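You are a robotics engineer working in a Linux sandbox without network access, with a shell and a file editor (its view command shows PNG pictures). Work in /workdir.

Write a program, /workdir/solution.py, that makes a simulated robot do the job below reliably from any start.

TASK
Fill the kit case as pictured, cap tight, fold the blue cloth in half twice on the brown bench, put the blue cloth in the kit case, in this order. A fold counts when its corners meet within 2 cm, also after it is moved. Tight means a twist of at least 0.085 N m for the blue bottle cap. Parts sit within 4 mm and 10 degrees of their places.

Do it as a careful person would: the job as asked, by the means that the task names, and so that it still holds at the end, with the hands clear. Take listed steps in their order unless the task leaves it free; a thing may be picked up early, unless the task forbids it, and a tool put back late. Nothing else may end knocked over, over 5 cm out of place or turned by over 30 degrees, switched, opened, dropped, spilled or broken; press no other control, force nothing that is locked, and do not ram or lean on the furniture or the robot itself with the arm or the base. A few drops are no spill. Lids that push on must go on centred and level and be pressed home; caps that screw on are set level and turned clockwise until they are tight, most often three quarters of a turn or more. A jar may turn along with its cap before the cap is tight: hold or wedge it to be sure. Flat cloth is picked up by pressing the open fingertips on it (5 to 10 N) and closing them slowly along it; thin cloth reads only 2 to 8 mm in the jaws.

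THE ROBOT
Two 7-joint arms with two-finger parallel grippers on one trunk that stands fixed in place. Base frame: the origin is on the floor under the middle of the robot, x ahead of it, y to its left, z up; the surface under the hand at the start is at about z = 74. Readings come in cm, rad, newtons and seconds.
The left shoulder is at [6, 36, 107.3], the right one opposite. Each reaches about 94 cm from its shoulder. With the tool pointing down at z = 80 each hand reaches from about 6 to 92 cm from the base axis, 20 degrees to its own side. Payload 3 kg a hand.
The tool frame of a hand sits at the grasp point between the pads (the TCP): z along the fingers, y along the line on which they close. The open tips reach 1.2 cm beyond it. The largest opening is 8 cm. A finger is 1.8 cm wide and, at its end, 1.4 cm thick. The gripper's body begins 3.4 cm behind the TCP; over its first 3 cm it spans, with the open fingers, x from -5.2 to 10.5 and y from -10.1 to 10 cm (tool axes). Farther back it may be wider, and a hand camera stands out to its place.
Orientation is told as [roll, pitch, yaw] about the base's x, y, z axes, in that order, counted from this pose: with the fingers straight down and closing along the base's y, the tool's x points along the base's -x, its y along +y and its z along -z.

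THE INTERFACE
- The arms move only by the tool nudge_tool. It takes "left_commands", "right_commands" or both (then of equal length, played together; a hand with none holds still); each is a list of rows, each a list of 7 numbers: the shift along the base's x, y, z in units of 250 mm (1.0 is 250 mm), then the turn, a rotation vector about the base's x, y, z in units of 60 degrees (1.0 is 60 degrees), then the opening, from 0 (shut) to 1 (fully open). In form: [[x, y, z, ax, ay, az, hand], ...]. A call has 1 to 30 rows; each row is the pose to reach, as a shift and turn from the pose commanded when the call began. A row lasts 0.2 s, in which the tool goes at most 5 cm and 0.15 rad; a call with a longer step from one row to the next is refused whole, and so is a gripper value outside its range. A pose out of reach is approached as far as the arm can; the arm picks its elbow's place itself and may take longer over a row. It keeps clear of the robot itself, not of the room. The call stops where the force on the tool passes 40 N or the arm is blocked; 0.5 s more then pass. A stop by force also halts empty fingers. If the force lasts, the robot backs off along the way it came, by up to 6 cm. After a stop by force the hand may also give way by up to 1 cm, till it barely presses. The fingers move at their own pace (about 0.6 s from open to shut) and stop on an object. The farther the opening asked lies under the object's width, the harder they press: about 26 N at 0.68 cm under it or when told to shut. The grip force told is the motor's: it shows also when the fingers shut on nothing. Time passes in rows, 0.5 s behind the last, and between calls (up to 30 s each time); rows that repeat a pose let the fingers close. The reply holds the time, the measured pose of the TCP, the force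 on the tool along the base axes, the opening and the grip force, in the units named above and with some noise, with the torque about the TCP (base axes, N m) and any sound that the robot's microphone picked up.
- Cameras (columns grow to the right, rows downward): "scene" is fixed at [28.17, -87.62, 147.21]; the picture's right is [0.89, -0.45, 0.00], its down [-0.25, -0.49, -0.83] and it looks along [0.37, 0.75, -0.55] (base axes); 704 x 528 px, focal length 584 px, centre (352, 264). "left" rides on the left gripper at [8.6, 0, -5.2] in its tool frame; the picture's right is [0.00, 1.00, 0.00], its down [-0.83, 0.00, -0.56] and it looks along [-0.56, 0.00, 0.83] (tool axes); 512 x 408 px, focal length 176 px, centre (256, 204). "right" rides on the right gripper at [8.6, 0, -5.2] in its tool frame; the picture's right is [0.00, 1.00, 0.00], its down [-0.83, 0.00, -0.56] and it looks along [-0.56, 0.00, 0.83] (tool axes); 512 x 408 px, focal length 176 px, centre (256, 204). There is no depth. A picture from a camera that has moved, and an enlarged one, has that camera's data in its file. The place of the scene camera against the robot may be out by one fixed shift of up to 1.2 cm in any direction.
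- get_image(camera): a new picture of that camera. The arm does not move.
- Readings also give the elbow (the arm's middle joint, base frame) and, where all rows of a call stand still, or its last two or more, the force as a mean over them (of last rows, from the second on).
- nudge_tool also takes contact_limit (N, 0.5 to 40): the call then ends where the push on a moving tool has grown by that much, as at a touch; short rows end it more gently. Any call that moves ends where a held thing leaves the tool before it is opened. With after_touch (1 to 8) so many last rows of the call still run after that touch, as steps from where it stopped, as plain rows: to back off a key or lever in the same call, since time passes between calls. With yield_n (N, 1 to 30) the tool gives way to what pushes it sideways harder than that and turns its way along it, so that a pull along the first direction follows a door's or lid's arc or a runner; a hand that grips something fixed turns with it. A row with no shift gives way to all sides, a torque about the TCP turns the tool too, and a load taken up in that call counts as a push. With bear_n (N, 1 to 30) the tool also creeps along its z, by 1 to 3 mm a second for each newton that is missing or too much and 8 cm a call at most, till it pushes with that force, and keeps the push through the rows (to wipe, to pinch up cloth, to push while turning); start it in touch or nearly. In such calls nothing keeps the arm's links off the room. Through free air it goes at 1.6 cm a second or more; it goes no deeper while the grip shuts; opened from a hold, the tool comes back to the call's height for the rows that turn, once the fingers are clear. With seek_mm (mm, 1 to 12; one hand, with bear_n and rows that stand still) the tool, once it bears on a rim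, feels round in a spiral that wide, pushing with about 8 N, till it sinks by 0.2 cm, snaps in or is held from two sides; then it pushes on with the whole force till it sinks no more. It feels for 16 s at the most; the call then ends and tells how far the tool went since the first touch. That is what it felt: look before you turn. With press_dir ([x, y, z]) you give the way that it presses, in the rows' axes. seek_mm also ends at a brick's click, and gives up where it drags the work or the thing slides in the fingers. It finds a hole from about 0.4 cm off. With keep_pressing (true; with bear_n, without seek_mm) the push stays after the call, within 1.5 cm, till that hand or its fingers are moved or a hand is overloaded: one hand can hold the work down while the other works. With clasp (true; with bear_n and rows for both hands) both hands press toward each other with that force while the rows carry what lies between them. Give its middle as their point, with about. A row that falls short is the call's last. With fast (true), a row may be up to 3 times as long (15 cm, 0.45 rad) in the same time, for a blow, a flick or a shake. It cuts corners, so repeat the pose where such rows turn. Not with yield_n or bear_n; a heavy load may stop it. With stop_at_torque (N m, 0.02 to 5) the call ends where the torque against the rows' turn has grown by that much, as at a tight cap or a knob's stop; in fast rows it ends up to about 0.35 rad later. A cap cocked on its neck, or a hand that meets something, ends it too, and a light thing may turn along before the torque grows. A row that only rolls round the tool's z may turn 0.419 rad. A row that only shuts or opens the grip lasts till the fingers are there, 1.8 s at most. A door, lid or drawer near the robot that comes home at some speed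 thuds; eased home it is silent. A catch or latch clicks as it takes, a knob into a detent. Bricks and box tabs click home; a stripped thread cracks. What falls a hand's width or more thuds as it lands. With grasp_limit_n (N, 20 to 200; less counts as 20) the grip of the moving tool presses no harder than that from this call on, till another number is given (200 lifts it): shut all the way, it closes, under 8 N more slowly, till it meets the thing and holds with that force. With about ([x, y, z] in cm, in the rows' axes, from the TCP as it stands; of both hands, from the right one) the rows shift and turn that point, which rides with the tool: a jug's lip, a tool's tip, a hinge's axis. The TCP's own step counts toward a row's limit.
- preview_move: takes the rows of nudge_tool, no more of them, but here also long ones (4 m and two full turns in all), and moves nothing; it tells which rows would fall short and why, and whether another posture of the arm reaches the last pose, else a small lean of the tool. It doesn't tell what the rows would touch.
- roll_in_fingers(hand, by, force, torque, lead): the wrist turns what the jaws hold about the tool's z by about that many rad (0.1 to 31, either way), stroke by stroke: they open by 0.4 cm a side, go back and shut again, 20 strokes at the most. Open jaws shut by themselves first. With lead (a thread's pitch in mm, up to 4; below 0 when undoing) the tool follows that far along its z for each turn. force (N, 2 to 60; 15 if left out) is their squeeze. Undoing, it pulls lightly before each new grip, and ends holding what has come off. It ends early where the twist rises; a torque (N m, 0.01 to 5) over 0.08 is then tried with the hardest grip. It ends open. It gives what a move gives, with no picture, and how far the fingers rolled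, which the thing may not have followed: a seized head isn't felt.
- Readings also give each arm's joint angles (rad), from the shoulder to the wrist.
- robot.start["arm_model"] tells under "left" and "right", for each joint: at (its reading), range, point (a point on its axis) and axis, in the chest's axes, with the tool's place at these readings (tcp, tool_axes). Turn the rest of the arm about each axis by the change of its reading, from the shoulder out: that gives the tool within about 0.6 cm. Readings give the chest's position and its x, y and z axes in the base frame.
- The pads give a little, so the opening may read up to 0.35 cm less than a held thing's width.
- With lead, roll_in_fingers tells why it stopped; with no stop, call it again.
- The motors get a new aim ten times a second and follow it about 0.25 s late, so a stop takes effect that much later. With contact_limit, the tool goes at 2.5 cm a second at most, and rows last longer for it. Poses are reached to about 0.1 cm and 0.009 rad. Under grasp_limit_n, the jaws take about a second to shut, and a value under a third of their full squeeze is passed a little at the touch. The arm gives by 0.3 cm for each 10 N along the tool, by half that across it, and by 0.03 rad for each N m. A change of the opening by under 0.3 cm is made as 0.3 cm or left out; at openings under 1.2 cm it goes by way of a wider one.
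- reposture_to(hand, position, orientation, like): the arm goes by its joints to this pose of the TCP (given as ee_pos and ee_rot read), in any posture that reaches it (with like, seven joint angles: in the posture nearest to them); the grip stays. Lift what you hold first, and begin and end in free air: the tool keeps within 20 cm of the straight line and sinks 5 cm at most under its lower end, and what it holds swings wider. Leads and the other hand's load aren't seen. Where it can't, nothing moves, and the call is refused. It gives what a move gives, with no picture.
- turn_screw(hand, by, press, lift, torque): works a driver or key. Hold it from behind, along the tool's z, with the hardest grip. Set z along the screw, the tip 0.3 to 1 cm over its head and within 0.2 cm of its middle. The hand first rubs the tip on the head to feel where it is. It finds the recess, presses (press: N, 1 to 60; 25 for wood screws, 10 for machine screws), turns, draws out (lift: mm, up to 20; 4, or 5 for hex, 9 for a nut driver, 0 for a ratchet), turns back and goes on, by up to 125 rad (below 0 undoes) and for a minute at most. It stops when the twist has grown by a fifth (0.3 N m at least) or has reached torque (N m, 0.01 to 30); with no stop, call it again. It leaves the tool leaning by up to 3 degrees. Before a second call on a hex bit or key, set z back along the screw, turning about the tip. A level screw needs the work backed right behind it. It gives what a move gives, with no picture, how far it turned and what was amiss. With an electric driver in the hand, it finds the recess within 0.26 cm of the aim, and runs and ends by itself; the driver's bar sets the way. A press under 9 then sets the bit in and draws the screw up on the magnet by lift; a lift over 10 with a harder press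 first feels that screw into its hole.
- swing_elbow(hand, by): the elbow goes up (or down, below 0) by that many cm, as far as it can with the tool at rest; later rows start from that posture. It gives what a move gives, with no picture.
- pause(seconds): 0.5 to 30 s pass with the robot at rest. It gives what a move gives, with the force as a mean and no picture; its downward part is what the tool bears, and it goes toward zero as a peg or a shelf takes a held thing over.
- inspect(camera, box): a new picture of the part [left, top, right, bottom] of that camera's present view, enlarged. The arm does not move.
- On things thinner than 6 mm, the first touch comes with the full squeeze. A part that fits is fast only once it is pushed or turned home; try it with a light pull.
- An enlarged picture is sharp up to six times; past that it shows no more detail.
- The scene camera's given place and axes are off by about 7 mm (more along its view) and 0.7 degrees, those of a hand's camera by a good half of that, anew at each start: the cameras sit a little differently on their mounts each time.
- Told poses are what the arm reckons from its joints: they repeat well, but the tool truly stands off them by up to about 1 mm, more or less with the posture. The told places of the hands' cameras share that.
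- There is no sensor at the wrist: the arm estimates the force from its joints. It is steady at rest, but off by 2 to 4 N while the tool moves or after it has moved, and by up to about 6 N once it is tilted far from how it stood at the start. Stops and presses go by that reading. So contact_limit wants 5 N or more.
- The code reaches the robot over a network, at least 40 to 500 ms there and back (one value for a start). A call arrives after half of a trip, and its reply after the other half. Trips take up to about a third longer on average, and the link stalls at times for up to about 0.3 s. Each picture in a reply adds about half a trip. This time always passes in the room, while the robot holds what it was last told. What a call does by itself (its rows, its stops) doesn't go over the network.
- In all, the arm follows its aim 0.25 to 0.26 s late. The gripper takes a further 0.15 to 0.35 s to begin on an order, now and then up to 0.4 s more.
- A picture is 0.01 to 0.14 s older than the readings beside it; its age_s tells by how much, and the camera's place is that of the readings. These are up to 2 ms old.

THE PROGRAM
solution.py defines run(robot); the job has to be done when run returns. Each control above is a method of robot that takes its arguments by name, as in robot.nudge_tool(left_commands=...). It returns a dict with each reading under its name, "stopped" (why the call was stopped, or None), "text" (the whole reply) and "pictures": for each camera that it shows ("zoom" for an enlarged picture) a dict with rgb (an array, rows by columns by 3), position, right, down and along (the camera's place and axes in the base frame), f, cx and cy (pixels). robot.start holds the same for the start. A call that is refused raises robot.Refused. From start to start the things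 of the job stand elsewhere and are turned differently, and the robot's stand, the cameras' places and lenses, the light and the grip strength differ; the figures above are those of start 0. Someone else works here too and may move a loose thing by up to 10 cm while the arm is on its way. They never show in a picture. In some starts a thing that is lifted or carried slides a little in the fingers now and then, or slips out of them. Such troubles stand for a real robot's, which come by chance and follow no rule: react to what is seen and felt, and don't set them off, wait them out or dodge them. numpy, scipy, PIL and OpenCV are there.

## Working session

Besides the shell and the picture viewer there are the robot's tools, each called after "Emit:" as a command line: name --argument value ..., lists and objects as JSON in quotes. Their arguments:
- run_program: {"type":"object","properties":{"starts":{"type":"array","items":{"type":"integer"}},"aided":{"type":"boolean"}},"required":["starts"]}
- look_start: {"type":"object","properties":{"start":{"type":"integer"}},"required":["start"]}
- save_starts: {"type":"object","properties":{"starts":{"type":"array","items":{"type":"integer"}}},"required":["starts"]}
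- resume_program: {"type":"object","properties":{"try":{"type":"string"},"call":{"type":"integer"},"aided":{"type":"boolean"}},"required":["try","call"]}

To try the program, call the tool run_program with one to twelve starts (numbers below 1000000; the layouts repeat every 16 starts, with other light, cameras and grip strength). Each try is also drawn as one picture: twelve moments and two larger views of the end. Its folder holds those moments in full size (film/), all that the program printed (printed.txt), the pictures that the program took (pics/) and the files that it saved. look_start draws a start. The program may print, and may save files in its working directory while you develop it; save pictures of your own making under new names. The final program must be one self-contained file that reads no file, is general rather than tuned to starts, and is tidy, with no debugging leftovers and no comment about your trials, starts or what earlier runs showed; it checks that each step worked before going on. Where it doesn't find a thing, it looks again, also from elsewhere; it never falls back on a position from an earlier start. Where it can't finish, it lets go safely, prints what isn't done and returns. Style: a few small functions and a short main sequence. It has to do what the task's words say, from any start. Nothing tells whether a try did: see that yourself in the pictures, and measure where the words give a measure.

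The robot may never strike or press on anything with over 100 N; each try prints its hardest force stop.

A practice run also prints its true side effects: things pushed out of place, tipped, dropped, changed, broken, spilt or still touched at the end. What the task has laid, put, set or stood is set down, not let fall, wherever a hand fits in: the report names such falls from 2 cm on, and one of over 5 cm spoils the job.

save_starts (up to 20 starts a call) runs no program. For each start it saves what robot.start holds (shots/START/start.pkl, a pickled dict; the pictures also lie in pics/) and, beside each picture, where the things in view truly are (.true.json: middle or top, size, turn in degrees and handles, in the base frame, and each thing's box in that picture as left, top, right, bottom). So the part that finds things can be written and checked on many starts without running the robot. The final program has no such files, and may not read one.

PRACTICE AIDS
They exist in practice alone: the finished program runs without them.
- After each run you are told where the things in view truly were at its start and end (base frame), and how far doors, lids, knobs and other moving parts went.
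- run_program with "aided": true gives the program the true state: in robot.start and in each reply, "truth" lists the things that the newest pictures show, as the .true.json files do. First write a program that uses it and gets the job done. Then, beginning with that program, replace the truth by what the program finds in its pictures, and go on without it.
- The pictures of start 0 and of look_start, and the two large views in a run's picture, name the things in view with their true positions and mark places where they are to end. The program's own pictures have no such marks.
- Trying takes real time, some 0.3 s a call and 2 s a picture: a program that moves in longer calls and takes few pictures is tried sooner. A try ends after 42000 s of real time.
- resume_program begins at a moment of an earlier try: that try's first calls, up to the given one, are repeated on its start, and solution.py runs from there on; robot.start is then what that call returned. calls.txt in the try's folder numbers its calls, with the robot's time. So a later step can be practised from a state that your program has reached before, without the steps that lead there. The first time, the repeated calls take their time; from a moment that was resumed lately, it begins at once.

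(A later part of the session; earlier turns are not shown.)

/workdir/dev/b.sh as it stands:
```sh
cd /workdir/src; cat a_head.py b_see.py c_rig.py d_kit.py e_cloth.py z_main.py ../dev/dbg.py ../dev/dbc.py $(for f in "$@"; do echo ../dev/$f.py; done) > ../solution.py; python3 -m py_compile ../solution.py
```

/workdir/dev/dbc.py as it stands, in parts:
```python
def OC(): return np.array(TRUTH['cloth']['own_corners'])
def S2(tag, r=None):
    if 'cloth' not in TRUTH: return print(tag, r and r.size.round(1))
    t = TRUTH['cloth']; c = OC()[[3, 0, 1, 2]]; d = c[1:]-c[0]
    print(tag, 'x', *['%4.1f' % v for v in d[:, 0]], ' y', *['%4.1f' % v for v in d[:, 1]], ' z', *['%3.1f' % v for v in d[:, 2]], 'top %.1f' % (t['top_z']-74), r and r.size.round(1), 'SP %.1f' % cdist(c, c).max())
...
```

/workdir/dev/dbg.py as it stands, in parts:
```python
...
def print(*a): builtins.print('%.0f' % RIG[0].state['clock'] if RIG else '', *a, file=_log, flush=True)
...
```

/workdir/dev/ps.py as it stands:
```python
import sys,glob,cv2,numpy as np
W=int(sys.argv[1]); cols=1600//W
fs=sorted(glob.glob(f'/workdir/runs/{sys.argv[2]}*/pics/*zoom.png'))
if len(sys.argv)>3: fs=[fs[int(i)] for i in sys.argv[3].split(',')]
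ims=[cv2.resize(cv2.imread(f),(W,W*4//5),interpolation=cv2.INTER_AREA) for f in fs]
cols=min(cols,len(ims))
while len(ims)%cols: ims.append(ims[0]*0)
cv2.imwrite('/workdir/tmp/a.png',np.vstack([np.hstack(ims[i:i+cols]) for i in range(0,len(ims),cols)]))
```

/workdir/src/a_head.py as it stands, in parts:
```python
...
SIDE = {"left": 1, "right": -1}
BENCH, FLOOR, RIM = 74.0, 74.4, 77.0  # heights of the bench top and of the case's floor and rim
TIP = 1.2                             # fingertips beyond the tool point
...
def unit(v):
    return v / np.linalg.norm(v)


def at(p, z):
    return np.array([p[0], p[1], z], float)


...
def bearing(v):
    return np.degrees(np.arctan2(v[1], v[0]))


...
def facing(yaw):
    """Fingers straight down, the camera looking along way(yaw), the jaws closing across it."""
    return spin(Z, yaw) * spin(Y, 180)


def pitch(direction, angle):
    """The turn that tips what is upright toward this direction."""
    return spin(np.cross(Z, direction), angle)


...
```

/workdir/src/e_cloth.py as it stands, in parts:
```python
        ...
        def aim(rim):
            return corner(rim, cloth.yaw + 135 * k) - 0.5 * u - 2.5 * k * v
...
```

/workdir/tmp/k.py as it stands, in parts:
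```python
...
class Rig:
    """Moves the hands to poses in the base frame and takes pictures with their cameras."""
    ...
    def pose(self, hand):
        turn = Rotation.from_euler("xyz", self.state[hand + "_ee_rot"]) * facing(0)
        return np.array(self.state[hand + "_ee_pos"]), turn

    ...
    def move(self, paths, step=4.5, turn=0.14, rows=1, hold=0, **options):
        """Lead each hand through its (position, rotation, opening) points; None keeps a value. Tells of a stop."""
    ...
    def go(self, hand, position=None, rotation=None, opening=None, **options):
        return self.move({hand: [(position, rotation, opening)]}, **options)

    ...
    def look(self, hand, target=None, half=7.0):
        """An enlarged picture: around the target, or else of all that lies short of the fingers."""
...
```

Emit:
resume_program --try "186_start0" --call 115 --aided true

```text
start 0: the program ran to its end; ended at 262 s after 8 calls; force stops 0; side effects: none; picture: runs/188_start0/film.png
truly, at the start (base frame, cm): silver dip bottle middle [71.6, 45.4, 77.6], turned 162.0 degrees; red polish pot middle [42.6, 40.7, 76.1], turned 57.0 degrees; round brush middle [70.7, 36.8, 79.2], turned 89.0 degrees; blue bottle cap middle [42.3, 31.1, 74.8], turned 29.0 degrees; white pot lid middle [52.6, 33.1, 74.5], turned 79.0 degrees; blue cloth middle [51.8, 6.5, 74.0], its own corners [[35.5, 21.6, 74.1], [36.8, -8.7, 74.1], [67.1, -8.0, 74.1], [65.9, 22.2, 74.1]], 100% lying open; brown bench top [64.0, 8.0, 74.0], turned -90.0 degrees; kit case top [46.0, -22.0, 74.4], turned -90.0 degrees; brush block middle [70.7, 36.8, 75.2], turned -91.0 degrees; kit case middle [49.0, -22.0, 75.5], turned -90.0 degrees
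truly, at the end (base frame, cm): silver dip bottle middle [71.6, 45.4, 77.6], turned 162.0 degrees; red polish pot middle [42.6, 40.7, 76.1], turned 57.0 degrees; round brush middle [70.7, 36.8, 79.2], turned 89.0 degrees; blue bottle cap middle [42.3, 31.1, 74.8], turned 29.0 degrees; white pot lid middle [52.6, 33.1, 74.5], turned 79.0 degrees; blue cloth middle [45.6, -23.1, 74.9], its own corners [[38.1, -16.3, 74.6], [38.6, -16.3, 75.3], [36.8, -18.1, 74.6], [38.2, -16.0, 74.5]], 26% lying open; brown bench top [64.0, 8.0, 74.0], turned -90.0 degrees; kit case top [46.0, -22.0, 74.4], turned -90.0 degrees; kit case middle [49.0, -22.0, 75.5], turned -90.0 degrees; brush block middle [70.7, 36.8, 75.2], turned -91.0 degrees
```

```bash
cd /workdir; d=$(ls -d runs/* | tail -1); echo $d; cat $d/log.txt; python3 dev/ps.py 400 187 2,3,4,6; cp tmp/a.png tmp/b.png;  python3 dev/ps.py 400 188 0,1,2,3; python3 -c "
import cv2,numpy as np
a=np.vstack([cv2.imread('tmp/b.png'),cv2.imread('tmp/a.png')]).astype(float)
cv2.imwrite('tmp/a.png',np.clip((a-30)*1.6,0,255))"
```

```text
runs/188_start0
257 case x  0.0  0.4 -1.3  y -0.4 -0.4 -2.2  z 0.1 0.9 0.3 top 3.2 None SP 2.6
257 touch 0 0 0 0 | 0 0 0 0 z 0.45 [-0.1  1.6  4.2] [-0.15 -0.26  0.03] [ 41.92 -26.57  76.05] [-0.23  0.11  0.17]
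261 open 1 0 1 0 | 0 1 1 2 z 0.47 [-0.8 -0.7  2.3] [-0.07 -0.19 -0.01] [ 41.83 -25.36  76.07] [-0.11 -0.11  0.23]
262 up 1 0 1 0 | 0 1 1 1 z 3.46 [0.8 0.1 1.8] [-0.06 -0.04  0.01] [ 41.78 -25.36  79.06] [-0.11 -0.11  0.29][ WARN:0@0.076] global loadsave.cpp:1063 imwrite_ Unsupported depth image for selected encoder is fallbacked to CV_8U.
```

View /workdir/tmp/a.png

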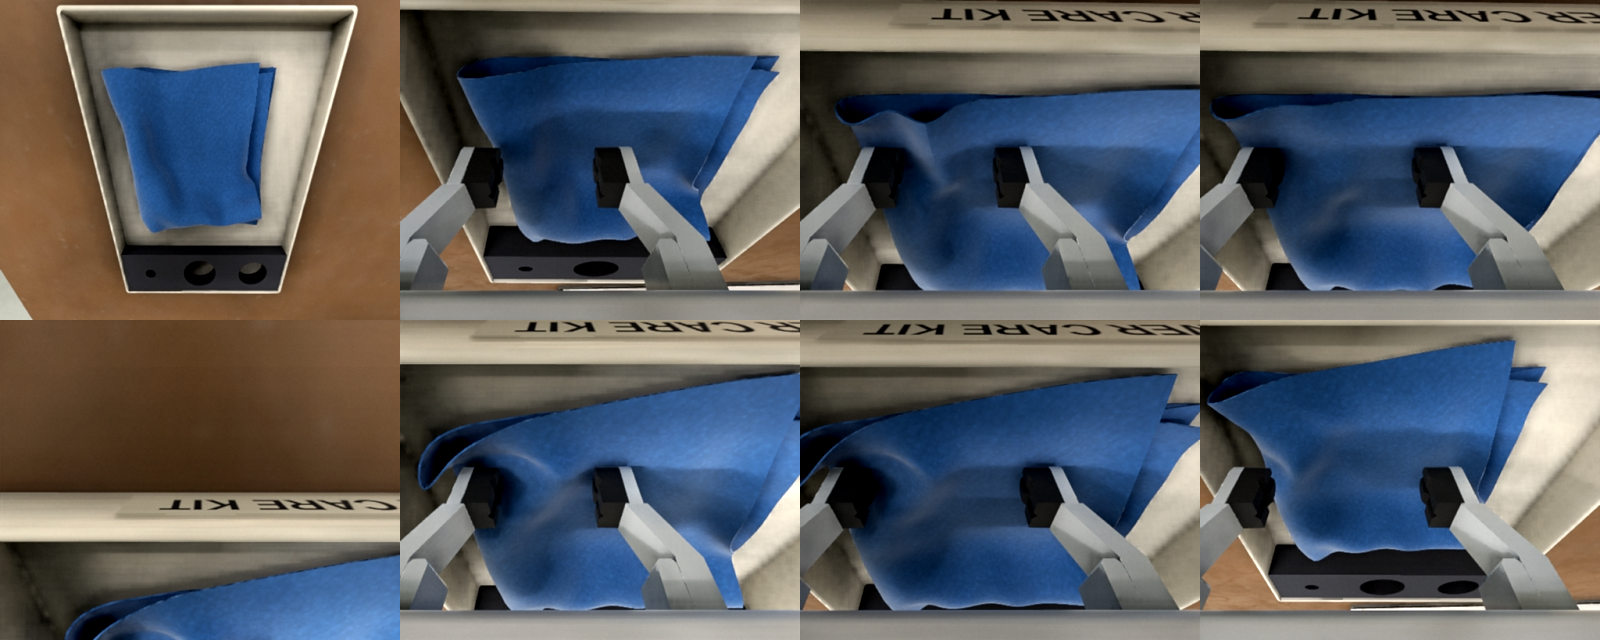

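```bash
cd /workdir; cat > dev/s2.py <<'E'

def run(robot):
    robot.start['pictures'] = {h: robot.get_image(camera=h)['pictures'][h] for h in SIDE}
    rig = Rig(robot); rig.look('right'); c0 = OC()[[3, 0, 1, 2]]; S2('case')
    mm = lambda a: ' '.join('%d' % round(10 * x) for x in a)
    def show(tag):
        f = rig.state['right_contact_force']; rig.look('right', rig.pose('right')[0] + 1 * Y - Z, 10); d = OC()[[3, 0, 1, 2]] - c0
        print(tag, mm(d[:, 0]), '|', mm(d[:, 1]), 'z %.2f' % (rig.pose('right')[0][2] - TIP - FLOOR), np.round(f, 1))
    p, R = rig.pose('right'); rig.aim['right'] = (p, R, 4); v = unit(at(R.apply(Y), 0)); point = at(p, FLOOR)
    rig.move({'right': [(point - back * v + h * Z, None, None) for back, h in ((1.5, 5), (1.5, 2.9), (0, 2.3))]}, step=0.5, contact_limit=10); show('in')
    rig.go('right', point + 0.7 * Z, step=0.1, contact_limit=5); z = rig.pose('right')[0][2]; show('touch')
    rig.go("right", at(point + 1.25 * v, z + 0.06), opening=6.5, rows=8, hold=3); show('open')
    rig.go("right", rig.aim['right'][0] + 3 * Z); show('up'); S2('case')
E
sh dev/b.sh s2; for r in 184_start328 183_start8 183_start6 183_start9 183_start7; do t=$(grep -m1 " case " runs/$r/log.txt | cut -d' ' -f1); echo $r $(awk -v t=$t '$2>t-1 && $2<t+3' runs/$r/calls.txt | tr '\n' ';'); done
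```

```text
184_start328 301 611.7 s nudge_tool;302 611.9 s inspect;303 613.6 s nudge_tool;
183_start8 112 228.6 s nudge_tool;113 228.7 s inspect;114 230.3 s nudge_tool;
183_start6 108 265.1 s nudge_tool;109 265.5 s inspect;110 267.8 s nudge_tool;
183_start9 110 260.4 s nudge_tool;111 260.7 s inspect;112 262.6 s nudge_tool;
183_start7 140 305.6 s nudge_tool;141 305.9 s inspect;142 308.1 s nudge_tool;
```

Emit:
resume_program --try "186_start0" --call 113 --aided true

```text
start 0: the program ran to its end; ended at 264 s after 11 calls; force stops 0; side effects: none; picture: runs/189_start0/film.png
truly, at the start (base frame, cm): silver dip bottle middle [71.6, 45.4, 77.6], turned 162.0 degrees; red polish pot middle [42.6, 40.7, 76.1], turned 57.0 degrees; round brush middle [70.7, 36.8, 79.2], turned 89.0 degrees; blue bottle cap middle [42.3, 31.1, 74.8], turned 29.0 degrees; white pot lid middle [52.6, 33.1, 74.5], turned 79.0 degrees; blue cloth middle [51.8, 6.5, 74.0], its own corners [[35.5, 21.6, 74.1], [36.8, -8.7, 74.1], [67.1, -8.0, 74.1], [65.9, 22.2, 74.1]], 100% lying open; brown bench top [64.0, 8.0, 74.0], turned -90.0 degrees; kit case top [46.0, -22.0, 74.4], turned -90.0 degrees; brush block middle [70.7, 36.8, 75.2], turned -91.0 degrees; kit case middle [49.0, -22.0, 75.5], turned -90.0 degrees
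truly, at the end (base frame, cm): silver dip bottle middle [71.6, 45.4, 77.6], turned 162.0 degrees; red polish pot middle [42.6, 40.7, 76.1], turned 57.0 degrees; round brush middle [70.7, 36.8, 79.2], turned 89.0 degrees; blue bottle cap middle [42.3, 31.1, 74.8], turned 29.0 degrees; white pot lid middle [52.6, 33.1, 74.5], turned 79.0 degrees; blue cloth middle [45.8, -22.8, 75.0], its own corners [[38.3, -16.1, 74.6], [38.7, -16.2, 75.2], [38.0, -17.2, 75.0], [38.3, -15.8, 74.5]], 26% lying open; brown bench top [64.0, 8.0, 74.0], turned -90.0 degrees; kit case top [46.0, -22.0, 74.4], turned -90.0 degrees; kit case middle [49.0, -22.0, 75.5], turned -90.0 degrees; brush block middle [70.7, 36.8, 75.2], turned -91.0 degrees
```

```bash
cd /workdir; d=$(ls -d runs/* | tail -1); echo $d; cat $d/log.txt
```

```text
runs/189_start0
252 case x  0.0  0.4 -0.2  y -0.4 -0.4 -1.6  z 0.1 0.8 0.5 top 3.5 None SP 1.7
257 in 0 0 0 -1 | 0 1 0 0 z 1.06 [-0.3  0.4  2. ]
260 touch 0 0 0 -1 | 0 1 0 0 z 0.55 [0.4 0.2 4.6]
263 open 0 0 0 -1 | 0 1 0 2 z 0.57 [ 0.3 -0.2  2.3]
264 up 0 0 0 -1 | 0 1 0 2 z 3.47 [0.3 2.  1.3]
264 case x  0.0  0.4 -0.3  y -0.3 -0.4 -1.4  z 0.1 0.7 0.5 top 3.5 None SP 1.5
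```

```bash
cd /workdir; python3 - <<'E'
s=open('dev/s2.py').read()
s=s.replace("def run(robot):","TILT = 0.8\ndef run(robot):").replace("(point - back * v + h * Z, None, None)","(point - back * v + h * Z, pitch(v, TILT) * facing(bearing(v) - 90), None)")
open('dev/s2.py','w').write(s)
E
sh dev/b.sh s2
```

```text
(no output)
```

Emit:
resume_program --try "186_start0" --call 113 --aided true

```text
start 0: the program ran to its end; ended at 264 s after 11 calls; force stops 0; side effects: none; picture: runs/190_start0/film.png
truly, at the start (base frame, cm): silver dip bottle middle [71.6, 45.4, 77.6], turned 162.0 degrees; red polish pot middle [42.6, 40.7, 76.1], turned 57.0 degrees; round brush middle [70.7, 36.8, 79.2], turned 89.0 degrees; blue bottle cap middle [42.3, 31.1, 74.8], turned 29.0 degrees; white pot lid middle [52.6, 33.1, 74.5], turned 79.0 degrees; blue cloth middle [51.8, 6.5, 74.0], its own corners [[35.5, 21.6, 74.1], [36.8, -8.7, 74.1], [67.1, -8.0, 74.1], [65.9, 22.2, 74.1]], 100% lying open; brown bench top [64.0, 8.0, 74.0], turned -90.0 degrees; kit case top [46.0, -22.0, 74.4], turned -90.0 degrees; brush block middle [70.7, 36.8, 75.2], turned -91.0 degrees; kit case middle [49.0, -22.0, 75.5], turned -90.0 degrees
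truly, at the end (base frame, cm): silver dip bottle middle [71.6, 45.4, 77.6], turned 162.0 degrees; red polish pot middle [42.6, 40.7, 76.1], turned 57.0 degrees; round brush middle [70.7, 36.8, 79.2], turned 89.0 degrees; blue bottle cap middle [42.3, 31.1, 74.8], turned 29.0 degrees; white pot lid middle [52.6, 33.1, 74.5], turned 79.0 degrees; blue cloth middle [45.9, -22.0, 74.9], its own corners [[38.8, -15.0, 74.6], [39.2, -14.9, 75.0], [38.8, -14.9, 75.1], [38.9, -14.6, 74.5]], 25% lying open; brown bench top [64.0, 8.0, 74.0], turned -90.0 degrees; kit case top [46.0, -22.0, 74.4], turned -90.0 degrees; kit case middle [49.0, -22.0, 75.5], turned -90.0 degrees; brush block middle [70.7, 36.8, 75.2], turned -91.0 degrees
```

Emit:
resume_program --try "184_start328" --call 303 --aided true

```text
start 328: the program ran to its end; ended at 625 s after 11 calls; force stops 0; side effects: none; picture: runs/191_start328/film.png
truly, at the start (base frame, cm): silver dip bottle middle [47.5, 26.4, 77.6], turned -97.0 degrees; red polish pot middle [53.3, 19.0, 76.1], turned 121.0 degrees; round brush middle [74.3, 18.1, 79.2], turned 71.0 degrees; blue bottle cap middle [42.1, 16.7, 74.8], turned 82.0 degrees; white pot lid middle [69.8, 35.3, 74.5], turned 95.0 degrees; blue cloth middle [56.9, -2.9, 74.0], its own corners [[41.0, 12.6, 74.1], [41.5, -17.7, 74.1], [71.9, -17.7, 74.1], [71.4, 12.5, 74.1]], 100% lying open; brown bench top [69.0, -2.0, 74.0], turned -90.0 degrees; kit case top [51.0, -32.0, 74.4], turned -90.0 degrees; kit case middle [54.0, -32.0, 75.5], turned -90.0 degrees; care kit leaflet middle [87.7, -13.6, 87.3], turned -102.0 degrees
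truly, at the end (base frame, cm): silver dip bottle middle [64.7, -25.4, 78.0], turned -129.0 degrees; red polish pot middle [64.6, -32.6, 76.5], turned 140.0 degrees; round brush middle [64.5, -39.0, 79.1], turned 75.0 degrees; blue bottle cap middle [64.7, -25.4, 81.0], turned -98.0 degrees; white pot lid middle [64.6, -32.6, 78.5], turned 86.0 degrees; blue cloth middle [50.9, -32.4, 74.8], its own corners [[43.6, -24.7, 74.5], [44.5, -24.8, 75.2], [44.6, -25.1, 75.3], [44.4, -24.7, 74.5]], 25% lying open; brown bench top [69.0, -2.0, 74.0], turned -90.0 degrees; kit case top [51.2, -32.0, 74.4], turned -90.0 degrees; kit case middle [54.2, -32.0, 75.5], turned -90.0 degrees
```

Emit:
resume_program --try "183_start8" --call 114 --aided true

```text
start 8: the program ran to its end; ended at 241 s after 11 calls; force stops 0; side effects: none; picture: runs/192_start8/film.png
truly, at the start (base frame, cm): silver dip bottle middle [47.5, 26.4, 77.6], turned -97.0 degrees; red polish pot middle [53.3, 19.0, 76.1], turned 121.0 degrees; round brush middle [74.3, 18.1, 79.2], turned 71.0 degrees; blue bottle cap middle [42.1, 16.7, 74.8], turned 82.0 degrees; white pot lid middle [69.8, 35.3, 74.5], turned 95.0 degrees; blue cloth middle [56.9, -2.9, 74.0], its own corners [[41.0, 12.6, 74.1], [41.5, -17.7, 74.1], [71.9, -17.8, 74.1], [71.4, 12.5, 74.1]], 100% lying open; brown bench top [69.0, -2.0, 74.0], turned -90.0 degrees; kit case top [51.0, -32.0, 74.4], turned -90.0 degrees; kit case middle [54.0, -32.0, 75.5], turned -90.0 degrees; brush block middle [74.3, 18.1, 75.2], turned -109.0 degrees; care kit leaflet middle [87.7, -13.6, 87.3], turned -102.0 degrees
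truly, at the end (base frame, cm): silver dip bottle middle [47.5, 26.4, 77.6], turned -97.0 degrees; red polish pot middle [53.3, 19.4, 76.1], turned 121.0 degrees; round brush middle [74.3, 18.1, 79.2], turned 71.0 degrees; blue bottle cap middle [42.1, 16.7, 74.8], turned 82.0 degrees; white pot lid middle [69.8, 35.3, 74.5], turned 95.0 degrees; blue cloth middle [51.0, -32.9, 75.0], its own corners [[43.3, -26.1, 74.5], [44.2, -26.1, 74.8], [43.9, -25.7, 75.0], [43.9, -26.0, 74.5]], 24% lying open; brown bench top [69.0, -2.0, 74.0], turned -90.0 degrees; kit case top [51.0, -32.0, 74.4], turned -90.0 degrees; kit case middle [54.0, -32.0, 75.5], turned -90.0 degrees
```

```bash
cd /workdir; cat > dev/rs.sh <<'E'
cd /workdir; i=0; for d in $(ls -d runs/* | tail -$1); do echo $d; cat $d/log.txt; python3 dev/ps.py 400 ${d#runs/} 1,2,3,4; cp tmp/a.png tmp/r$i.png; i=$((i+1)); done; python3 -c "
import cv2,numpy as np
a=np.vstack([cv2.imread('tmp/r%d.png'%i)[30:270] for i in range($1)]).astype(float)
cv2.imwrite('tmp/a.png',np.uint8(np.clip((a-30)*1.5,0,255)))"
E
sh dev/rs.sh 3
```

```text
runs/190_start0
252 case x  0.0  0.4 -0.2  y -0.4 -0.4 -1.6  z 0.1 0.8 0.5 top 3.5 None SP 1.7
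257 in 0 0 0 -1 | 0 0 0 0 z 1.09 [-0.1  0.4  1.5]
260 touch 0 0 0 0 | 0 0 0 0 z 0.46 [0.2 0.2 3.3]
263 open 6 5 5 7 | 12 13 13 27 z 0.49 [ 0.5 -0.2  1.8]
264 up 6 5 5 7 | 12 12 13 25 z 3.37 [1.8 1.8 1.7]
264 case x -0.1  0.3 -0.1  y -0.4 -0.3 -0.3  z 0.1 0.5 0.6 top 3.1 None SP 0.7
runs/191_start328
614 case x -0.7  0.2 -0.1  y  0.0 -0.1 -1.5  z 0.0 0.7 0.9 top 3.0 None SP 1.8
618 in 0 0 0 0 | 1 0 1 1 z 1.15 [ 1.3 -2.3  0.2]
621 touch 1 0 0 -1 | 1 0 1 1 z 0.46 [ 0.3 -1.2  1.4]
624 open 5 4 4 8 | 9 9 10 23 z 0.50 [ 0.1 -2.4  0. ]
625 up 5 4 4 8 | 9 9 9 20 z 3.49 [ 1.1 -0.5 -0.7]
625 case x -0.8  0.1  0.2  y  0.0 -0.1 -0.4  z 0.0 0.7 0.8 top 2.5 None SP 1.3
runs/192_start8
230 case x -0.5  0.3 -0.4  y -0.1 -0.2 -1.6  z 0.1 0.5 0.5 top 3.5 None SP 1.7
234 in 0 0 0 0 | 0 0 0 1 z 1.08 [ 1.1 -1.4  1.2]
237 touch 0 -1 0 -1 | 0 0 0 2 z 0.39 [ 0.7 -1.1  4.1]
240 open 2 1 2 7 | 4 5 6 26 z 0.44 [ 1.3 -0.5  2.8]
241 up 2 1 2 6 | 4 4 5 23 z 3.38 [ 0.  -0.9  2.2]
241 case x -0.6  0.3  0.0  y -0.1 -0.1  0.3  z 0.0 0.3 0.5 top 3.1 None SP 0.9
```

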